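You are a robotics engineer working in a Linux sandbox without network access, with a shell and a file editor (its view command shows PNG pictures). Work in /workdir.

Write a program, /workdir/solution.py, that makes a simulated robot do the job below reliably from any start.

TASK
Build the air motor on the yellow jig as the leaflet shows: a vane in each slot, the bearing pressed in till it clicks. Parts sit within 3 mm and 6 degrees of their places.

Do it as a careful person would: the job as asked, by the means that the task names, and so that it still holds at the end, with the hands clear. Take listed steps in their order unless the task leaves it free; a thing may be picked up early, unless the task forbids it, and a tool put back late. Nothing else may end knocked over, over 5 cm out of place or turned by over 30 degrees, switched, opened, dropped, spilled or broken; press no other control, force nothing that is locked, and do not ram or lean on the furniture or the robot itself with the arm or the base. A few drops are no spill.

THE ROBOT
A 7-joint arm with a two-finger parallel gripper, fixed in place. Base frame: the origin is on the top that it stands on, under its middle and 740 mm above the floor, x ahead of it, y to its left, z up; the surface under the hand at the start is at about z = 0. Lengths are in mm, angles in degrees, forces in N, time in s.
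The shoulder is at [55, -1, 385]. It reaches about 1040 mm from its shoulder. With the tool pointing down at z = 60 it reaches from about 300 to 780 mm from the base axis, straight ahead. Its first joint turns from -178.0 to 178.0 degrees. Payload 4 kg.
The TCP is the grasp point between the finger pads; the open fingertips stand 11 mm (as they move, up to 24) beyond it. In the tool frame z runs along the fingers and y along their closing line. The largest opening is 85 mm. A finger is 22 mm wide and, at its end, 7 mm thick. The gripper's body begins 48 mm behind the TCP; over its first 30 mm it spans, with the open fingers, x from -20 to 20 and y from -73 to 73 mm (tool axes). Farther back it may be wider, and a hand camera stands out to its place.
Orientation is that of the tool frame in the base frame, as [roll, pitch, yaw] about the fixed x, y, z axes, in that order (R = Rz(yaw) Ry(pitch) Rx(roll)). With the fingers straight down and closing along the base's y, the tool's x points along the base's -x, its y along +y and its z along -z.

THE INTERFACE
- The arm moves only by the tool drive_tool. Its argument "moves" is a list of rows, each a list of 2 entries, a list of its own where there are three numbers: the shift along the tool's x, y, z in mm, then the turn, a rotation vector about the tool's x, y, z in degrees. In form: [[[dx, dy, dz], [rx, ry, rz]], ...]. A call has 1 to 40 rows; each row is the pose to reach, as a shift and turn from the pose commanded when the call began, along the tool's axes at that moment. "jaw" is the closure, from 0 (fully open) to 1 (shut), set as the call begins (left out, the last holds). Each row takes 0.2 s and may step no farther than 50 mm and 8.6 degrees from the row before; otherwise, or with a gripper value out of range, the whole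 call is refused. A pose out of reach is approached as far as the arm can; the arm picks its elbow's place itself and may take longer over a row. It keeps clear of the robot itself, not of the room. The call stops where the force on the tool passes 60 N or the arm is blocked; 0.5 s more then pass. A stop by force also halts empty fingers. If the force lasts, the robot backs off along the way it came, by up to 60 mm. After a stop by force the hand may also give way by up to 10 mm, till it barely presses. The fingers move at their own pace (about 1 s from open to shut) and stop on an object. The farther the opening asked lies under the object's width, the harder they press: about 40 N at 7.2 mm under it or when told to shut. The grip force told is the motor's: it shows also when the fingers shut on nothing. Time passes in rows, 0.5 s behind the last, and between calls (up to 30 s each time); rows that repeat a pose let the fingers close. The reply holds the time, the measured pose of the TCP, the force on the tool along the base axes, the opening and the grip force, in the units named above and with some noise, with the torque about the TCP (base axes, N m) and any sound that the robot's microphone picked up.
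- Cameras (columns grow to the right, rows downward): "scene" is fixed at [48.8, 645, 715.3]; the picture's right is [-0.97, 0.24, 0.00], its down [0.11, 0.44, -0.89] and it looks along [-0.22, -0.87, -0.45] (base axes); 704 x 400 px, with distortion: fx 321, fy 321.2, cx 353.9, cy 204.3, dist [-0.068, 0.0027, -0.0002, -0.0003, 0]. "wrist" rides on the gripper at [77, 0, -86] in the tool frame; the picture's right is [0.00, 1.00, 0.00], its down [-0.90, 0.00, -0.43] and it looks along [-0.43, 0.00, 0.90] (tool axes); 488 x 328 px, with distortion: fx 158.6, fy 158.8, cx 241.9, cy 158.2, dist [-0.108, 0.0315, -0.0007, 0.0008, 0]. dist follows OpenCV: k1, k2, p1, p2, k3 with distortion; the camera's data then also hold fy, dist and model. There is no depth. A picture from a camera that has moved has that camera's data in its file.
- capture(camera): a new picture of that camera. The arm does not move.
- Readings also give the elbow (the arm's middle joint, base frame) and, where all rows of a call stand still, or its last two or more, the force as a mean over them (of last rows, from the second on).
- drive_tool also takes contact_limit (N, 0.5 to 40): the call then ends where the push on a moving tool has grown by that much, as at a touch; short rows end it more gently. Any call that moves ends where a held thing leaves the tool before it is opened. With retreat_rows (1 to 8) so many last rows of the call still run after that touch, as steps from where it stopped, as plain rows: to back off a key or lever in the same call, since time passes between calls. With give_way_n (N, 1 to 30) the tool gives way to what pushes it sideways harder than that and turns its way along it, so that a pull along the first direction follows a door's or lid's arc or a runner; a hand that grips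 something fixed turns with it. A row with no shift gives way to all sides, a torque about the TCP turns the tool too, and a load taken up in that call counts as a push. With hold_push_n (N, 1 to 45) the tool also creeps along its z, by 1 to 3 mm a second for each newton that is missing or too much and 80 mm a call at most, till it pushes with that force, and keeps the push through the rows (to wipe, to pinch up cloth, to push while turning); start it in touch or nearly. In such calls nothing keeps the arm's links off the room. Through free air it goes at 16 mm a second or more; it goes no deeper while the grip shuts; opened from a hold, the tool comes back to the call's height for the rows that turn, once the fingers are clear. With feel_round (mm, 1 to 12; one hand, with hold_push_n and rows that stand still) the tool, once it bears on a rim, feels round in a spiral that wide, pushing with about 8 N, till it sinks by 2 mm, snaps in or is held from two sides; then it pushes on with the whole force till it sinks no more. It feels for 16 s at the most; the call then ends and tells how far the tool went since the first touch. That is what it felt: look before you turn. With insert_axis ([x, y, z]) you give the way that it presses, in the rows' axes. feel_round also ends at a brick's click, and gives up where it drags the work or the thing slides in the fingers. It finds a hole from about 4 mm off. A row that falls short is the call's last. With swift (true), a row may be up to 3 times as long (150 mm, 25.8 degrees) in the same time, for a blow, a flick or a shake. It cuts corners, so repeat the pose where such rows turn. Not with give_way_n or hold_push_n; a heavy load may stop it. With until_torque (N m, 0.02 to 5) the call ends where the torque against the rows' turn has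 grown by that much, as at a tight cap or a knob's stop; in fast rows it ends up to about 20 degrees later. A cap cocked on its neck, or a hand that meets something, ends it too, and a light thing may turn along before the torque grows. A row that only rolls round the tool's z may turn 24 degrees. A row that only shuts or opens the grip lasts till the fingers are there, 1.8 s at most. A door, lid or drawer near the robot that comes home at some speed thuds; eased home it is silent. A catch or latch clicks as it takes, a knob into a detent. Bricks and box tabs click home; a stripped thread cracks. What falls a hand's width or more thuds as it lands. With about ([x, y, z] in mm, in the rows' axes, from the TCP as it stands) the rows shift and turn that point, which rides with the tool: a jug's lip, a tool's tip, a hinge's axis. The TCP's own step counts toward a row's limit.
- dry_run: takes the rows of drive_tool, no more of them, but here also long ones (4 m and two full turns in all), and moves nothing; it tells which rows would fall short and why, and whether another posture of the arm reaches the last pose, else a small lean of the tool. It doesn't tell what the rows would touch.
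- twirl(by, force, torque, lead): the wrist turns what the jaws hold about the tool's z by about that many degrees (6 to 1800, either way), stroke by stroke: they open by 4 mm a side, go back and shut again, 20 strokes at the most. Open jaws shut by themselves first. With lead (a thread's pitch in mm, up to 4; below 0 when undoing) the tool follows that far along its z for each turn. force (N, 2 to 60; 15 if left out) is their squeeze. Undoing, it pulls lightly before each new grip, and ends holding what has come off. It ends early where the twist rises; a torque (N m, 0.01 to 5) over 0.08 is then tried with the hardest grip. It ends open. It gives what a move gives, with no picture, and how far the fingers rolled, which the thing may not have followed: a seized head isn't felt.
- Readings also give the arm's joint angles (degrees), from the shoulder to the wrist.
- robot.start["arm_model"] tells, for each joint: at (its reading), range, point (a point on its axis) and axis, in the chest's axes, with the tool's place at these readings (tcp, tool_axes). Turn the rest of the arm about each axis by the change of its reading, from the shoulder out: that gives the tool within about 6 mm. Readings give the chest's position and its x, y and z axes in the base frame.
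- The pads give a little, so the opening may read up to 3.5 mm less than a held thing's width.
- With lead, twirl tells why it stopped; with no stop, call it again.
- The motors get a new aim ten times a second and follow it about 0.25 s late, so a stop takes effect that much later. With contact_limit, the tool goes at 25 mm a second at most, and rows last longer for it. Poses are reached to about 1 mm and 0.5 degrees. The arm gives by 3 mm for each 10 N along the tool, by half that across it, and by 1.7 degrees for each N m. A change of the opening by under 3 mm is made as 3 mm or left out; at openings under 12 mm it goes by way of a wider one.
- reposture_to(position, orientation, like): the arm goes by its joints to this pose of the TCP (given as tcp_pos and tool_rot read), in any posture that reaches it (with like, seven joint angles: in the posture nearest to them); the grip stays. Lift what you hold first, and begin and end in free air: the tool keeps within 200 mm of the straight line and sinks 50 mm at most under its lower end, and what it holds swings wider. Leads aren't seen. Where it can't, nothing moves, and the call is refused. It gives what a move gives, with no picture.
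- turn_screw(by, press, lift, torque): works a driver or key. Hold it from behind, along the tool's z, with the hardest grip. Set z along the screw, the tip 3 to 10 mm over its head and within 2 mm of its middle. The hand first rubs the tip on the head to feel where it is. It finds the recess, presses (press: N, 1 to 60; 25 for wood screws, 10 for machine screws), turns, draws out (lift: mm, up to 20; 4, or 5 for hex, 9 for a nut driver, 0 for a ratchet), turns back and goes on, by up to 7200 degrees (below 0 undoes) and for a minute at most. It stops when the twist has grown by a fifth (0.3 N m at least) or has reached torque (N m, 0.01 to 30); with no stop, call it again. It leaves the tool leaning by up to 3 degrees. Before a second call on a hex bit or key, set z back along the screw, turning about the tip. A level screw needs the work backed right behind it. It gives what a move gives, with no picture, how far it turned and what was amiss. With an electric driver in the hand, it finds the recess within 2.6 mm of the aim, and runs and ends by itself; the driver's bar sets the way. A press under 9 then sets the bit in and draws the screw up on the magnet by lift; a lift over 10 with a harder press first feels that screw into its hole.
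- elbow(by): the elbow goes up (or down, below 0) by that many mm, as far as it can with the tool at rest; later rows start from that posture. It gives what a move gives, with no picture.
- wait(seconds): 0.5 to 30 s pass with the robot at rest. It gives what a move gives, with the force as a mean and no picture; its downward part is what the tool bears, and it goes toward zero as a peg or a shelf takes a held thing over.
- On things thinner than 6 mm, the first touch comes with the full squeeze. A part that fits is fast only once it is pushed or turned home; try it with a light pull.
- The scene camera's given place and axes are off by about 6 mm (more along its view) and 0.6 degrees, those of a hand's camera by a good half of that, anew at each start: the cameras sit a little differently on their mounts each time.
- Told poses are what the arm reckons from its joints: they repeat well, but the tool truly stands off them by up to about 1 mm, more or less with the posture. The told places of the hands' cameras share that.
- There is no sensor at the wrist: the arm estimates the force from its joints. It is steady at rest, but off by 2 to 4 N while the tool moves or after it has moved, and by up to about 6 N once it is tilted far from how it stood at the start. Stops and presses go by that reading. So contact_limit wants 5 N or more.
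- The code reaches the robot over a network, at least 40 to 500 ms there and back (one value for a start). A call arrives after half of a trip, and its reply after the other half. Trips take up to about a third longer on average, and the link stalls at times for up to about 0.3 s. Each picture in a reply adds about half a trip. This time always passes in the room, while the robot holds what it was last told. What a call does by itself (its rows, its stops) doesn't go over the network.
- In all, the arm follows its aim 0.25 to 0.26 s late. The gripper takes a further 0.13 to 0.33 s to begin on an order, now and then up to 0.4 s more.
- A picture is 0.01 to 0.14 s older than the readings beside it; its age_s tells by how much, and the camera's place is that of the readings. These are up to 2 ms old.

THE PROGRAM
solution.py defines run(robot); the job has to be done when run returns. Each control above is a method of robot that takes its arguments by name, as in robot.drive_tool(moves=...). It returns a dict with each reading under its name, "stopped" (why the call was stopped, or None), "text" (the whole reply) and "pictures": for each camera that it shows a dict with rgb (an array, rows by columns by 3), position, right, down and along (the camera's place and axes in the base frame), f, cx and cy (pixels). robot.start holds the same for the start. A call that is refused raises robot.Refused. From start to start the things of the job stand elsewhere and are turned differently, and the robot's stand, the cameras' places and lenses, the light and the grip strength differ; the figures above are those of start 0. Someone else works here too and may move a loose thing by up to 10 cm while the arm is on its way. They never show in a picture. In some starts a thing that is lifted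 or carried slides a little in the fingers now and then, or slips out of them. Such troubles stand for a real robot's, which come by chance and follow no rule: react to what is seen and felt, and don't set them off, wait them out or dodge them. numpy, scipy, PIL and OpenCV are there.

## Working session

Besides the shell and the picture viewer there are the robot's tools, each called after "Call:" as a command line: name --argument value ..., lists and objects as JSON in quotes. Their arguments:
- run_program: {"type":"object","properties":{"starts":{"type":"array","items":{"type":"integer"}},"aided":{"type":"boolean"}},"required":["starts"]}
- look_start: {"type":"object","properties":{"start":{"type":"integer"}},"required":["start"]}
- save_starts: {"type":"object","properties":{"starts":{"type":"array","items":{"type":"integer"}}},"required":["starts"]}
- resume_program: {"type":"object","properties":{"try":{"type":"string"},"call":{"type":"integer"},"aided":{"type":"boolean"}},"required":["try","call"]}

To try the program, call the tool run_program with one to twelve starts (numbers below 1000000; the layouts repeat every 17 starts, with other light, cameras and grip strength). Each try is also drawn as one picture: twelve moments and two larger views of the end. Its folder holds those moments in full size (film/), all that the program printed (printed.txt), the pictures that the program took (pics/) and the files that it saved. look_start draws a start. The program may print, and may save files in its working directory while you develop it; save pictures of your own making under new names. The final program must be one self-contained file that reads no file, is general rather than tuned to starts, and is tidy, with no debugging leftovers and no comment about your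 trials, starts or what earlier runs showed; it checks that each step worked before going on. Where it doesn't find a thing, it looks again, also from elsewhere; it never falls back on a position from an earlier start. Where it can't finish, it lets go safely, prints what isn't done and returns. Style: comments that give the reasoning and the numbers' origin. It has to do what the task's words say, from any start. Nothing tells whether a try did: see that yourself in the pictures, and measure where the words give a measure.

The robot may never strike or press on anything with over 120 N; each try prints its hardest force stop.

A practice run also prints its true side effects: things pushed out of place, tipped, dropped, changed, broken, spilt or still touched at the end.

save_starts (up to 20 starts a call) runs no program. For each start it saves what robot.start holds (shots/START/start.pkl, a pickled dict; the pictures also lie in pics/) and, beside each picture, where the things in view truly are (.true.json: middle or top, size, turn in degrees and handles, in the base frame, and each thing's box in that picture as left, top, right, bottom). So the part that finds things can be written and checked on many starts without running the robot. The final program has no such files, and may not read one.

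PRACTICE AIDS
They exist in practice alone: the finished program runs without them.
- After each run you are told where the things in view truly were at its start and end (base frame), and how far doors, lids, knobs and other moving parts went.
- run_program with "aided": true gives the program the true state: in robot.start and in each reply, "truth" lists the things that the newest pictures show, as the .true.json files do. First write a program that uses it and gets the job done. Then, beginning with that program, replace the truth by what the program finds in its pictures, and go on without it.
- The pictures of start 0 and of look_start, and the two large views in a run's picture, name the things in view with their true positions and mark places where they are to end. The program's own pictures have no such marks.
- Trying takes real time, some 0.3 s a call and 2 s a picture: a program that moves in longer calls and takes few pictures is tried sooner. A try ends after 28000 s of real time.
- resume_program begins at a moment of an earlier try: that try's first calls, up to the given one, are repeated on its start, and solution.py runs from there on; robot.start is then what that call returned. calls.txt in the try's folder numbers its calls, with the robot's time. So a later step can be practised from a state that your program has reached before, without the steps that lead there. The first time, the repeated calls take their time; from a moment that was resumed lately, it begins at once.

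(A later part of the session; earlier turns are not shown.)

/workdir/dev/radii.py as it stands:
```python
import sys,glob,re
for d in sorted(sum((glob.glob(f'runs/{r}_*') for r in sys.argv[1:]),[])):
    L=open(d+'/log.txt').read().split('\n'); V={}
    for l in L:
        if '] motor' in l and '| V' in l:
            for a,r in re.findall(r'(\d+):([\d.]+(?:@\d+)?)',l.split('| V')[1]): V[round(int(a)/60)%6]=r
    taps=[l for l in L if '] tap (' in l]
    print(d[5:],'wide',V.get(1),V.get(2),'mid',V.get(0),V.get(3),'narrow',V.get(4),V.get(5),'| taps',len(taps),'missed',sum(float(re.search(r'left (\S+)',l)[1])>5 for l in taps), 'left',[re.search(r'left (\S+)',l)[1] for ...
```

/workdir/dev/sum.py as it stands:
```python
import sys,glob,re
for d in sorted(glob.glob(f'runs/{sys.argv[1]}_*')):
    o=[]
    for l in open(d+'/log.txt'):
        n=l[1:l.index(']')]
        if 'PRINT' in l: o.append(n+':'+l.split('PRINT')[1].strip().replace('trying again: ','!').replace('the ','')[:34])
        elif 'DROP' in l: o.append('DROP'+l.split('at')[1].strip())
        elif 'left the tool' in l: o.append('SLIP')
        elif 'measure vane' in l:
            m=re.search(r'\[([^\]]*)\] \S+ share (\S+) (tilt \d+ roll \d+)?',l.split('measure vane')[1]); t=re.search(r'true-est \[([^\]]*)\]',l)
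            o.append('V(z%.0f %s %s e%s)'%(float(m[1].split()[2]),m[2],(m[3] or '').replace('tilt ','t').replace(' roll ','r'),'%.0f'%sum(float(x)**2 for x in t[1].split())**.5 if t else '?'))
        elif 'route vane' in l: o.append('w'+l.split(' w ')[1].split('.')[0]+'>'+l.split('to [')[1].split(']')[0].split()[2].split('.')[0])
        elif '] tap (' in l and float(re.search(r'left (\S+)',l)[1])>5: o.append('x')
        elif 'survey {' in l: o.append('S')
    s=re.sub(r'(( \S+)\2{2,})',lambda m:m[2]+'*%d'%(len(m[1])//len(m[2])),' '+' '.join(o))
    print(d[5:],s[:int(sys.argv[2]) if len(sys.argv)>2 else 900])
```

Call:
run_program --starts '[8,10,11,12,13,14,15,16]' --aided true

```text
start 8: the program ran to its end; ended at 722 s after 361 calls; force stops 0; side effects: none; picture: runs/023_start8/film.png
truly, at the start (base frame, mm): slotted rotor middle [260.0, -130.0, 38.0], turned 61.0 degrees; motor cylinder middle [144.0, -153.0, 19.0], turned 80.0 degrees; fibre vane middle [449.0, -288.0, 25.0], turned 45.0 degrees; fibre vane middle [475.0, -313.0, 25.0], turned 45.0 degrees; fibre vane middle [551.0, -390.0, 25.0], turned 45.0 degrees; fibre vane middle [577.0, -415.0, 25.0], turned 45.0 degrees; end plate middle [437.0, -84.0, 8.0], turned -155.0 degrees; rotor bearing middle [302.0, -264.0, 4.0], turned 64.0 degrees; vane rack middle [513.0, -351.0, 10.0], turned -45.0 degrees
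truly, at the end (base frame, mm): slotted rotor middle [382.0, -184.0, 58.0], turned 135.0 degrees; motor cylinder middle [382.0, -184.0, 61.0], turned -45.0 degrees; fibre vane middle [511.0, -361.0, 21.0], turned 102.0 degrees; fibre vane middle [551.0, -389.0, 25.0], turned 45.0 degrees; fibre vane middle [576.0, -415.0, 25.0], turned 45.0 degrees; end plate middle [437.0, -84.0, 8.0], turned -155.0 degrees; rotor bearing middle [302.0, -264.0, 4.0], turned 64.0 degrees; vane rack middle [513.0, -351.0, 10.0], turned -45.0 degrees
trying again: dropped on purpose
trying again: the vane is not in the fingers
trying again: the vane is not in the fingers
trying again: the vane is not in the fingers
trying again: the vane is not in the fingers
trying again: the vane is not in the fingers
trying again: the vane is not in the fingers
trying again: the vane is not in the fingers
trying again: the vane is not in the fingers
trying again: the vane is not in the fingers
trying again: the vane is not in the fingers
trying again: the vane is not in the fingers
trying again: the vane is not in the fingers
trying again: the vane is not in the fingers
trying again: the vane is not in the fingers
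trying again: the vane is not in the fingers
trying again: the vane is not in the fingers
Stopped: not all six vanes are in. Not done: vanes, end plate, bearing, pressing the bearing in.

start 10: the program ran to its end; ended at 1513 s after 693 calls; force stops 0; side effects: none; picture: runs/023_start10/film.png
truly, at the start (base frame, mm): slotted rotor middle [335.0, -148.0, 38.0], turned 55.0 degrees; motor cylinder middle [436.0, -39.0, 19.0], turned -163.0 degrees; fibre vane middle [350.0, -279.0, 25.0], turned 73.0 degrees; fibre vane middle [385.0, -289.0, 25.0], turned 73.0 degrees; fibre vane middle [419.0, -300.0, 25.0], turned 73.0 degrees; fibre vane middle [453.0, -310.0, 25.0], turned 73.0 degrees; fibre vane middle [488.0, -321.0, 25.0], turned 73.0 degrees; fibre vane middle [522.0, -331.0, 25.0], turned 73.0 degrees; end plate middle [563.0, -155.0, 8.0], turned 38.0 degrees; rotor bearing middle [668.0, -355.0, 4.0], turned -27.0 degrees; vane rack middle [436.0, -305.0, 10.0], turned -17.0 degrees; leaflet middle [705.0, 39.0, 133.0], turned -43.0 degrees; rotor block middle [318.0, 35.0, 15.0], turned -45.0 degrees
truly, at the end (base frame, mm): slotted rotor middle [417.0, -148.0, 58.0], turned 135.0 degrees; motor cylinder middle [417.0, -148.0, 61.0], turned -45.0 degrees; fibre vane middle [360.0, -403.0, 2.0], turned -22.0 degrees; fibre vane middle [419.0, -300.0, 25.0], turned 73.0 degrees; fibre vane middle [453.0, -310.0, 25.0], turned 73.0 degrees; fibre vane middle [488.0, -321.0, 25.0], turned 73.0 degrees; fibre vane middle [522.0, -331.0, 25.0], turned 73.0 degrees; end plate middle [563.0, -155.0, 8.0], turned 38.0 degrees; rotor bearing middle [668.0, -355.0, 4.0], turned -27.0 degrees; vane rack middle [436.0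, -305.0, 10.0], turned -17.0 degrees
trying again: dropped on purpose
trying again: there is no room to take hold of the vane
trying again: there is no room to take hold of the vane
trying again: there is no room to take hold of the vane
trying again: there is no room to take hold of the vane
trying again: there is no room to take hold of the vane
trying again: the vane is not in the fingers
trying again: dropped on purpose
trying again: the arm stopped on its way
trying again: the arm stopped on its way
trying again: the arm stopped on its way
trying again: the arm stopped on its way
trying again: the arm stopped on its way
trying again: the arm stopped on its way
trying again: the arm stopped on its way
trying again: the arm stopped on its way
trying again: the arm stopped on its way
Stopped: not all six vanes are in. Not done: vanes, end plate, bearing, pressing the bearing in.

start 11: the program ran to its end; ended at 427 s after 214 calls; force stops 0; side effects: none; picture: runs/023_start11/film.png
truly, at the start (base frame, mm): slotted rotor middle [451.0, 175.0, 38.0], turned 68.0 degrees; motor cylinder middle [291.0, -107.0, 19.0], turned -58.0 degrees; fibre vane middle [590.0, -10.0, 25.0], turned 90.0 degrees; fibre vane middle [626.0, -10.0, 25.0], turned 90.0 degrees; fibre vane middle [662.0, -10.0, 25.0], turned 90.0 degrees; fibre vane middle [698.0, -10.0, 25.0], turned 90.0 degrees; fibre vane middle [734.0, -10.0, 25.0], turned 90.0 degrees; end plate middle [792.0, 176.0, 8.0], turned -160.0 degrees; rotor bearing middle [668.0, -120.0, 4.0], turned 109.0 degrees; leaflet middle [501.0, 369.0, 133.0], turned 4.0 degrees; rotor block middle [250.0, 100.0, 15.0], turned 0.0 degrees; vane rack middle [680.0, -10.0, 10.0], turned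 0.0 degrees
truly, at the end (base frame, mm): slotted rotor middle [450.0, 40.0, 58.0], turned 120.0 degrees; motor cylinder middle [450.0, 40.0, 61.0], turned 0.0 degrees; fibre vane middle [697.0, -10.0, 25.0], turned 90.0 degrees; fibre vane middle [733.0, -10.0, 25.0], turned 90.0 degrees; fibre vane middle [769.0, -10.0, 25.0], turned 90.0 degrees; end plate middle [792.0, 176.0, 8.0], turned -160.0 degrees; rotor bearing middle [668.0, -120.0, 4.0], turned 109.0 degrees; rotor block middle [250.0, 100.0, 15.0], turned 0.0 degrees; vane rack middle [679.0, -10.0, 10.0], turned 0.0 degrees; leaflet middle [501.0, 369.0, 133.0], turned 4.0 degrees
solution.py:1146: RuntimeWarning: invalid value encountered in arccos
  log('measure', kind.name, kind.middle(pose), round(pose.yaw, 1), 'share %.2f' % share, 'tilt %.0f roll %.0f' % (np.degrees(np.arccos(pose.R[2, 2])), np.degrees(np.arcsin(abs(pose.R[2, 0])))) * int(pose.R[2, 2] < .999), truth(views[-1], kind, pose))  # dev
trying again: dropped on purpose
trying again: the arm stopped on its way
trying again: the arm stopped on its way
trying again: the arm stopped on its way
trying again: the arm stopped on its way
trying again: the arm stopped on its way
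trying again: the arm stopped on its way
trying again: the arm stopped on its way
trying again: the arm stopped on its way
trying again: the arm stopped on its way
trying again: the arm stopped on its way
trying again: the arm stopped on its way
trying again: the arm stopped on its way
trying again: the arm stopped on its way
trying again: the arm stopped on its way
trying again: the arm stopped on its way
trying again: the arm stopped on its way
Stopped: not all six vanes are in. Not done: vanes, end plate, bearing, pressing the bearing in.

start 12: the program ran to its end; ended at 1641 s after 713 calls; force stops 0; side effects: none; picture: runs/023_start12/film.png
truly, at the start (base frame, mm): slotted rotor middle [597.0, -254.0, 38.0], turned 72.0 degrees; motor cylinder middle [273.0, -223.0, 19.0], turned -160.0 degrees; fibre vane middle [511.0, -388.0, 25.0], turned 55.0 degrees; fibre vane middle [541.0, -408.0, 25.0], turned 55.0 degrees; fibre vane middle [570.0, -429.0, 25.0], turned 55.0 degrees; fibre vane middle [600.0, -449.0, 25.0], turned 55.0 degrees; fibre vane middle [630.0, -470.0, 25.0], turned 55.0 degrees; fibre vane middle [659.0, -490.0, 25.0], turned 55.0 degrees; end plate middle [484.0, -317.0, 8.0], turned -133.0 degrees; rotor bearing middle [413.0, -400.0, 4.0], turned -133.0 degrees; vane rack middle [585.0, -439.0, 10.0], turned -35.0 degrees
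truly, at the end (base frame, mm): slotted rotor middle [417.0, -219.0, 58.0], turned 136.0 degrees; motor cylinder middle [417.0, -219.0, 61.0], turned -44.0 degrees; end plate middle [417.0, -219.0, 88.0], turned -44.0 degrees; rotor bearing middle [417.0, -219.0, 92.0], turned -117.0 degrees; rotor block middle [318.0, -35.0, 15.0], turned -45.0 degrees; leaflet middle [629.0, -4.0, 133.0], turned -48.0 degrees; vane rack middle [583.0, -440.0, 10.0], turned -36.0 degrees
solution.py:1146: RuntimeWarning: invalid value encountered in arccos
  log('measure', kind.name, kind.middle(pose), round(pose.yaw, 1), 'share %.2f' % share, 'tilt %.0f roll %.0f' % (np.degrees(np.arccos(pose.R[2, 2])), np.degrees(np.arcsin(abs(pose.R[2, 0])))) * int(pose.R[2, 2] < .999), truth(views[-1], kind, pose))  # dev
trying again: dropped on purpose
trying again: there is no room to take hold of the vane
trying again: there is no room to take hold of the vane
trying again: can't find the vane
trying again: dropped on purpose
trying again: dropped on purpose
trying again: dropped on purpose
The motor is built.

start 13: the program ran to its end; ended at 1516 s after 773 calls; force stops 0; side effects: none; picture: runs/023_start13/film.png
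truly, at the start (base frame, mm): slotted rotor middle [294.0, 76.0, 38.0], turned -33.0 degrees; motor cylinder middle [303.0, -163.0, 19.0], turned -140.0 degrees; fibre vane middle [488.0, -244.0, 25.0], turned 69.0 degrees; fibre vane middle [521.0, -257.0, 25.0], turned 69.0 degrees; fibre vane middle [555.0, -270.0, 25.0], turned 69.0 degrees; end plate middle [512.0, -488.0, 8.0], turned -67.0 degrees; rotor bearing middle [778.0, -219.0, 4.0], turned 103.0 degrees; leaflet middle [681.0, 70.0, 133.0], turned -31.0 degrees; vane rack middle [572.0, -276.0, 10.0], turned -21.0 degrees; rotor block middle [389.0, 36.0, 15.0], turned -45.0 degrees
truly, at the end (base frame, mm): slotted rotor middle [488.0, -148.0, 58.0], turned -45.0 degrees; motor cylinder middle [488.0, -148.0, 61.0], turned -45.0 degrees; fibre vane middle [434.0, -213.0, 5.0], turned -126.0 degrees; fibre vane middle [521.0, -257.0, 25.0], turned 69.0 degrees; fibre vane middle [555.0, -270.0, 25.0], turned 69.0 degrees; fibre vane middle [588.0, -283.0, 25.0], turned 69.0 degrees; fibre vane middle [622.0, -296.0, 25.0], turned 69.0 degrees; end plate middle [512.0, -488.0, 8.0], turned -67.0 degrees; rotor bearing middle [778.0, -219.0, 4.0], turned 103.0 degrees; vane rack middle [571.0, -276.0, 10.0], turned -21.0 degrees; rotor block middle [389.0, 36.0, 15.0], turned -45.0 degrees; leaflet middle [681.0, 70.0, 133.0], turned -31.0 degrees
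trying again: dropped on purpose
trying again: the fingers met something on the way to the vane
trying again: the fingers met something on the way to the vane
trying again: the fingers met something on the way to the vane
trying again: the fingers met something on the way to the vane
trying again: the fingers met something on the way to the vane
trying again: the fingers met something on the way to the vane
trying again: the fingers met something on the way to the vane
trying again: the fingers met something on the way to the vane
trying again: the fingers met something on the way to the vane
trying again: the fingers met something on the way to the vane
trying again: the fingers met something on the way to the vane
trying again: the fingers met something on the way to the vane
solution.py:1146: RuntimeWarning: invalid value encountered in arcsin
  log('measure', kind.name, kind.middle(pose), round(pose.yaw, 1), 'share %.2f' % share, 'tilt %.0f roll %.0f' % (np.degrees(np.arccos(pose.R[2, 2])), np.degrees(np.arcsin(abs(pose.R[2, 0])))) * int(pose.R[2, 2] < .999), truth(views[-1], kind, pose))  # dev
trying again: the fingers met something on the way to the vane
trying again: the fingers met something on the way to the vane
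trying again: the fingers met something on the way to the vane
trying again: the fingers met something on the way to the vane
trying again: the fingers met something on the way to the vane
trying again: the fingers met something on the way to the vane
trying again: the fingers met something on the way to the vane
Stopped: not all six vanes are in. Not done: vanes, end plate, bearing, pressing the bearing in.

start 14: the program ran to its end; ended at 869 s after 431 calls; force stops 0; side effects: none; picture: runs/023_start14/film.png
truly, at the start (base frame, mm): slotted rotor middle [571.0, -203.0, 38.0], turned -47.0 degrees; motor cylinder middle [478.0, -27.0, 19.0], turned 165.0 degrees; end plate middle [725.0, -509.0, 8.0], turned 166.0 degrees; rotor bearing middle [679.0, -372.0, 4.0], turned 90.0 degrees; vane rack middle [407.0, -389.0, 10.0], turned -71.0 degrees
truly, at the end (base frame, mm): slotted rotor middle [453.0, -183.0, 58.0], turned 13.0 degrees; motor cylinder middle [453.0, -183.0, 61.0], turned -45.0 degrees; end plate middle [453.0, -183.0, 88.0], turned -44.0 degrees; rotor bearing middle [453.0, -183.0, 92.0], turned 113.0 degrees; rotor block middle [354.0, 0.0, 15.0], turned -45.0 degrees; vane rack middle [407.0, -388.0, 10.0], turned -71.0 degrees; leaflet middle [649.0, 75.0, 133.0], turned -39.0 degrees
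trying again: dropped on purpose
trying again: dropped on purpose
trying again: dropped on purpose
trying again: the end plate is not in the fingers
The motor is built.

start 15: the program ran to its end; ended at 2868 s after 1228 calls; force stops 0; side effects: none; picture: runs/023_start15/film.png
truly, at the start (base frame, mm): slotted rotor middle [303.0, 390.0, 38.0], turned -64.0 degrees; motor cylinder middle [468.0, 94.0, 19.0], turned 133.0 degrees; fibre vane middle [472.0, 189.0, 25.0], turned 115.0 degrees; fibre vane middle [504.0, 205.0, 25.0], turned 115.0 degrees; fibre vane middle [537.0, 220.0, 25.0], turned 115.0 degrees; fibre vane middle [570.0, 235.0, 25.0], turned 115.0 degrees; end plate middle [637.0, 565.0, 8.0], turned -26.0 degrees; rotor bearing middle [270.0, 325.0, 4.0], turned -164.0 degrees; vane rack middle [553.0, 227.0, 10.0], turned 25.0 degrees
truly, at the end (base frame, mm): slotted rotor middle [361.0, 275.0, 58.0], turned -134.0 degrees; motor cylinder middle [361.0, 276.0, 61.0], turned 44.0 degrees; fibre vane middle [394.0, 232.0, 5.0], turned -168.0 degrees; fibre vane middle [504.0, 205.0, 25.0], turned 115.0 degrees; fibre vane middle [537.0, 220.0, 25.0], turned 115.0 degrees; fibre vane middle [570.0, 235.0, 25.0], turned 115.0 degrees; fibre vane middle [602.0, 250.0, 25.0], turned 115.0 degrees; fibre vane middle [635.0, 265.0, 25.0], turned 115.0 degrees; end plate middle [637.0, 565.0, 8.0], turned -26.0 degrees; rotor bearing middle [270.0, 325.0, 4.0], turned -164.0 degrees; vane rack middle [553.0, 227.0, 10.0], turned 25.0 degrees; rotor block middle [177.0, 177.0, 15.0], turned 45.0 degrees; leaflet middle [123.0, 521.0, 133.0], turned 44.0 degrees
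solution.py:1146: RuntimeWarning: invalid value encountered in arccos
  log('measure', kind.name, kind.middle(pose), round(pose.yaw, 1), 'share %.2f' % share, 'tilt %.0f roll %.0f' % (np.degrees(np.arccos(pose.R[2, 2])), np.degrees(np.arcsin(abs(pose.R[2, 0])))) * int(pose.R[2, 2] < .999), truth(views[-1], kind, pose))  # dev
trying again: dropped on purpose
trying again: the arm stopped on its way
trying again: there is no room to take hold of the vane
trying again: there is no room to take hold of the vane
trying again: there is no room to take hold of the vane
solution.py:1146: RuntimeWarning: invalid value encountered in arcsin
  log('measure', kind.name, kind.middle(pose), round(pose.yaw, 1), 'share %.2f' % share, 'tilt %.0f roll %.0f' % (np.degrees(np.arccos(pose.R[2, 2])), np.degrees(np.arcsin(abs(pose.R[2, 0])))) * int(pose.R[2, 2] < .999), truth(views[-1], kind, pose))  # dev
trying again: there is no room to take hold of the vane
trying again: there is no room to take hold of the vane
trying again: there is no room to take hold of the vane
trying again: there is no room to take hold of the vane
trying again: there is no room to take hold of the vane
trying again: there is no room to take hold of the vane
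trying again: there is no room to take hold of the vane
trying again: there is no room to take hold of the vane
trying again: there is no room to take hold of the vane
trying again: there is no room to take hold of the vane
trying again: there is no room to take hold of the vane
trying again: there is no room to take hold of the vane
trying again: there is no room to take hold of the vane
trying again: there is no room to take hold of the vane
trying again: there is no room to take hold of the vane
Stopped: not all six vanes are in. Not done: vanes, end plate, bearing, pressing the bearing in.

start 16: the program ran to its end; ended at 1554 s after 693 calls; force stops 0; side effects: none; picture: runs/023_start16/film.png
truly, at the start (base frame, mm): slotted rotor middle [408.0, -248.0, 38.0], turned -111.0 degrees; motor cylinder middle [371.0, -131.0, 19.0], turned -104.0 degrees; fibre vane middle [583.0, -305.0, 25.0], turned 49.0 degrees; fibre vane middle [610.0, -328.0, 25.0], turned 49.0 degrees; fibre vane middle [637.0, -352.0, 25.0], turned 49.0 degrees; fibre vane middle [664.0, -375.0, 25.0], turned 49.0 degrees; fibre vane middle [691.0, -399.0, 25.0], turned 49.0 degrees; fibre vane middle [719.0, -423.0, 25.0], turned 49.0 degrees; end plate middle [646.0, -67.0, 8.0], turned 38.0 degrees; rotor bearing middle [542.0, -476.0, 4.0], turned -69.0 degrees; rotor block middle [424.0, 0.0, 15.0], turned -45.0 degrees; leaflet middle [819.0, -4.0, 133.0], turned -44.0 degrees
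truly, at the end (base frame, mm): slotted rotor middle [523.0, -183.0, 58.0], turned -45.0 degrees; motor cylinder middle [524.0, -184.0, 61.0], turned -45.0 degrees; fibre vane middle [577.0, -237.0, 6.0], turned -14.0 degrees; fibre vane middle [610.0, -328.0, 25.0], turned 49.0 degrees; fibre vane middle [637.0, -352.0, 25.0], turned 49.0 degrees; fibre vane middle [664.0, -375.0, 25.0], turned 49.0 degrees; fibre vane middle [691.0, -399.0, 25.0], turned 49.0 degrees; fibre vane middle [719.0, -423.0, 25.0], turned 49.0 degrees; end plate middle [646.0, -67.0, 8.0], turned 38.0 degrees; rotor bearing middle [542.0, -476.0, 4.0], turned -69.0 degrees; vane rack middle [651.0, -364.0, 10.0], turned -41.0 degrees; leaflet middle [819.0, -4.0, 133.0], turned -44.0 degrees; rotor block middle [424.0, 0.0, 15.0], turned -45.0 degrees
trying again: dropped on purpose
trying again: there is no room to take hold of the vane
trying again: there is no room to take hold of the vane
trying again: there is no room to take hold of the vane
trying again: there is no room to take hold of the vane
trying again: there is no room to take hold of the vane
trying again: there is no room to take hold of the vane
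trying again: there is no room to take hold of the vane
trying again: there is no room to take hold of the vane
trying again: there is no room to take hold of the vane
trying again: there is no room to take hold of the vane
trying again: there is no room to take hold of the vane
trying again: there is no room to take hold of the vane
trying again: there is no room to take hold of the vane
trying again: the arm stopped on its way
trying again: there is no room to take hold of the vane
trying again: there is no room to take hold of the vane
trying again: there is no room to take hold of the vane
trying again: there is no room to take hold of the vane
trying again: there is no room to take hold of the vane
Stopped: not all six vanes are in. Not done: vanes, end plate, bearing, pressing the bearing in.
```

```bash
cd /workdir && python3 dev/sum.py 023; python3 dev/radii.py 023 | cut -d'|' -f1
```

```text
023_start10  S w3>47 DROP0.34 32:!dropped on purpose S V(z2 0.83 t90r0 e1) 47:!there is no room to take hold of  S V(z2 0.65 t90r0 e1) 62:!there is no room to take hold of  S V(z2 0.67 t90r0 e1) 77:!there is no room to take hold of  S V(z2 0.71 t90r0 e1) 92:!there is no room to take hold of  S V(z2 0.78 t90r0 e1) 107:!there is no room to take hold of  S V(z2 0.68 t90r0 e1) w38>1 S V(z2 0.89 t90r0 e1) w10>71 137:!vane is not in fingers S V(z2 0.98 t90r0 e1) w10>109 w3>47 DROP0.43 157:!dropped on purpose S V(z9 0.98 t67r0 e2) w10>1 S 186:!arm stopped on its way S 200:!arm stopped on its way S 213:!arm stopped on its way S 227:!arm stopped on its way S 241:!arm stopped on its way S 255:!arm stopped on its way S 269:!arm stopped on its way S 283:!arm stopped on its way S 296:!arm stopped on its way 296:Stopped: not all six vanes are in.
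023_start11  S w3>47*3 DROP0.21 42:!dropped on purpose S V(z2 0.96 t90r0 e1) w10>71 59:!arm stopped on its way 60:!arm stopped on its way 61:!arm stopped on its way 62:!arm stopped on its way 63:!arm stopped on its way 64:!arm stopped on its way 65:!arm stopped on its way 66:!arm stopped on its way 67:!arm stopped on its way 68:!arm stopped on its way 69:!arm stopped on its way 70:!arm stopped on its way 71:!arm stopped on its way 72:!arm stopped on its way 73:!arm stopped on its way 74:!arm stopped on its way 74:Stopped: not all six vanes are in.
023_start12  S w3>47 DROP0.28 32:!dropped on purpose S V(z2 0.83 t90r0 e1) 47:!there is no room to take hold of  S V(z2 0.79 t90r0 e1) 62:!there is no room to take hold of  S V(z4 0.46 t82r0 e21) V(z18 0.20 t78r0 e18) V(z13 0.27 t80r0 e25) V(z8 0.45 t71r0 e49) S V(z6 0.50 t77r0 e19) V(z20 0.44 t90r0 e15) V(z20 0.35 t90r0 e18) V(z20 0.30 t90r0 e17) 107:!can't find vane S V(z2 0.48 t90r0 e19) V(z20 0.18 t90r0 e18) V(z10 0.37 t90r0 e50) V(z14 0.29 t77r0 e24) S V(z2 0.83 t90r0 e1) w38>1 S V(z2 0.94 t90r0 e1) w10>71 w3>47 DROP0.93 163:!dropped on purpose V(z82 0.64 t90r0 e1) w38>1 S V(z2 0.88 t90r0 e1) w10>109 w3>47 DROP0.13 188:!dropped on purpose S V(z2 0.88 t90r0 e1) w10>71 w3>47 DROP0.05 208:!dropped on purpose S V(z20 0.73 t90r0 e1) w10>109 w10>6 w3>47 w10>6 w3>47 258:The motor is built.
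023_start13  S w3>47 DROP0.11 32:!dropped on purpose S V(z5 0.71 t90r90 e1) w3>5 47:!fingers met something on way to v S V(z5 0.73 t90r90 e1) w3>5 62:!fingers met something on way to v S V(z5 0.73 t90r90 e1) w3>5 77:!fingers met something on way to v S V(z5 0.71 t90r90 e1) w3>5 92:!fingers met something on way to v S V(z5 0.74 t90r90 e0) w3>5 107:!fingers met something on way to v S V(z5 0.76 t90r90 e0) w3>5 122:!fingers met something on way to v S V(z5 0.70 t90r90 e0) w3>5 137:!fingers met something on way to v S V(z5 0.70 t90r90 e1) w3>5 152:!fingers met something on way to v S V(z5 0.71 t90r90 e0) w3>5 167:!fingers met something on way to v S V(z5 0.70 t90r90 e1) w3>5 182:!fingers met something on way to v S V(z5 0.70 t90r90 e1) w3>5 197:!fingers met something on way to v S V(z5 0.68 t90r90 e1) w3>5 212:!fingers met something on way to v S V(z5 0.61  e1) w3>5 227:!fingers met something on way to 
023_start14  S w3>47 DROP0.67 32:!dropped on purpose S V(z2 0.95 t90r0 e1) w10>1 S V(z2 0.92 t90r0 e1) w10>71 w3>47 DROP0.20 67:!dropped on purpose S V(z2 0.90 t90r0 e1) w10>109 w3>47 DROP0.15 87:!dropped on purpose S V(z2 0.93 t90r0 e?) w10>71 w3>47*3 122:!end plate is not in fingers S 144:The motor is built.
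023_start15  S w3>47 DROP0.43 32:!dropped on purpose S V(z20 0.27 t78r0 e19) V(z30 0.51 t90r0 e207) V(z5 0.64 t90r90 e1) w3>5 SLIP 53:!arm stopped on its way S V(z12 0.33 t67r67 e28) V(z20 0.27 t90r0 e18) V(z13 0.31 t90r90 e27) V(z30 0.50 t90r0 e206) S V(z5 0.72 t90r90 e1) 89:!there is no room to take hold of  S V(z12 0.33 t66r66 e26) V(z19 0.29 t82r0 e21) V(z30 0.51 t90r0 e206) V(z20 0.36 t90r0 e21) S V(z5 0.76 t90r90 e1) 125:!there is no room to take hold of  S V(z13 0.32 t90r90 e26) V(z13 0.31 t90r90 e27) V(z20 0.33 t90r0 e23) V(z5 0.73 t90r90 e1) 149:!there is no room to take hold of  S V(z15 0.26 t83r83 e26) V(z20 0.33 t90r0 e21) V(z20 0.29 t90r0 e23) V(z5 0.68  e1) 173:!there is no room to take hold of  S V(z13 0.32 t90r90 e27) V(z20 0.30 t90r0 e23) V(z13 0.31 t90r90 e27) V(z5 0.70 t90r90 e1) 197:!there is no room to take hold of  S V(z13 0.32 t90r90 e27) V(z20 0.17 t90r0 e21) V(z20 0.29 t78r0
023_start16  S w3>47 DROP0.58 32:!dropped on purpose S V(z5 0.90 t79r0 e1) 47:!there is no room to take hold of  S V(z5 0.89 t79r0 e1) 62:!there is no room to take hold of  S V(z5 0.85 t80r0 e1) 77:!there is no room to take hold of  S V(z5 0.87 t79r0 e1) 92:!there is no room to take hold of  S V(z5 0.80 t80r0 e1) 107:!there is no room to take hold of  S V(z5 0.90 t79r0 e1) 122:!there is no room to take hold of  S V(z5 0.91 t79r0 e1) 137:!there is no room to take hold of  S V(z5 0.86 t80r0 e1) 152:!there is no room to take hold of  S V(z5 0.90 t80r0 e1) 167:!there is no room to take hold of  S V(z5 0.82 t80r0 e1) 182:!there is no room to take hold of  S V(z5 0.89 t80r0 e1) 197:!there is no room to take hold of  S V(z5 0.90 t80r0 e1) 212:!there is no room to take hold of  S V(z5 0.87 t80r0 e1) 227:!there is no room to take hold of  233:!arm stopped on its way S V(z5 0.86 t79r0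 e1) 248:!there is no roo
023_start8  S w3>47*4 DROP0.00 47:!dropped on purpose w3>47 51:!vane is not in fingers w3>47 55:!vane is not in fingers w3>47 59:!vane is not in fingers w3>47 63:!vane is not in fingers w3>47 67:!vane is not in fingers w3>47 71:!vane is not in fingers w3>47 75:!vane is not in fingers w3>47 79:!vane is not in fingers w3>47 83:!vane is not in fingers w3>47 87:!vane is not in fingers w3>47 91:!vane is not in fingers w3>47 95:!vane is not in fingers w3>47 99:!vane is not in fingers w3>47 103:!vane is not in fingers w3>47 107:!vane is not in fingers w3>47 111:!vane is not in fingers 111:Stopped: not all six vanes are in.
023_start10 wide None None mid None None narrow 14.6 None 
023_start11 wide 13.0 12.5 mid None None narrow None None 
023_start12 wide 13.6 12.4 mid 12.7 14.9 narrow 12.4 13.3 
023_start13 wide None None mid None None narrow None None 
023_start14 wide 13.3 12.4 mid 13.5 12.7 narrow 13.3 12.6 
023_start15 wide None None mid None None narrow None None 
023_start16 wide None None mid None None narrow None None 
023_start8 wide 12.4 13.3 mid None 12.7 narrow None None 
```

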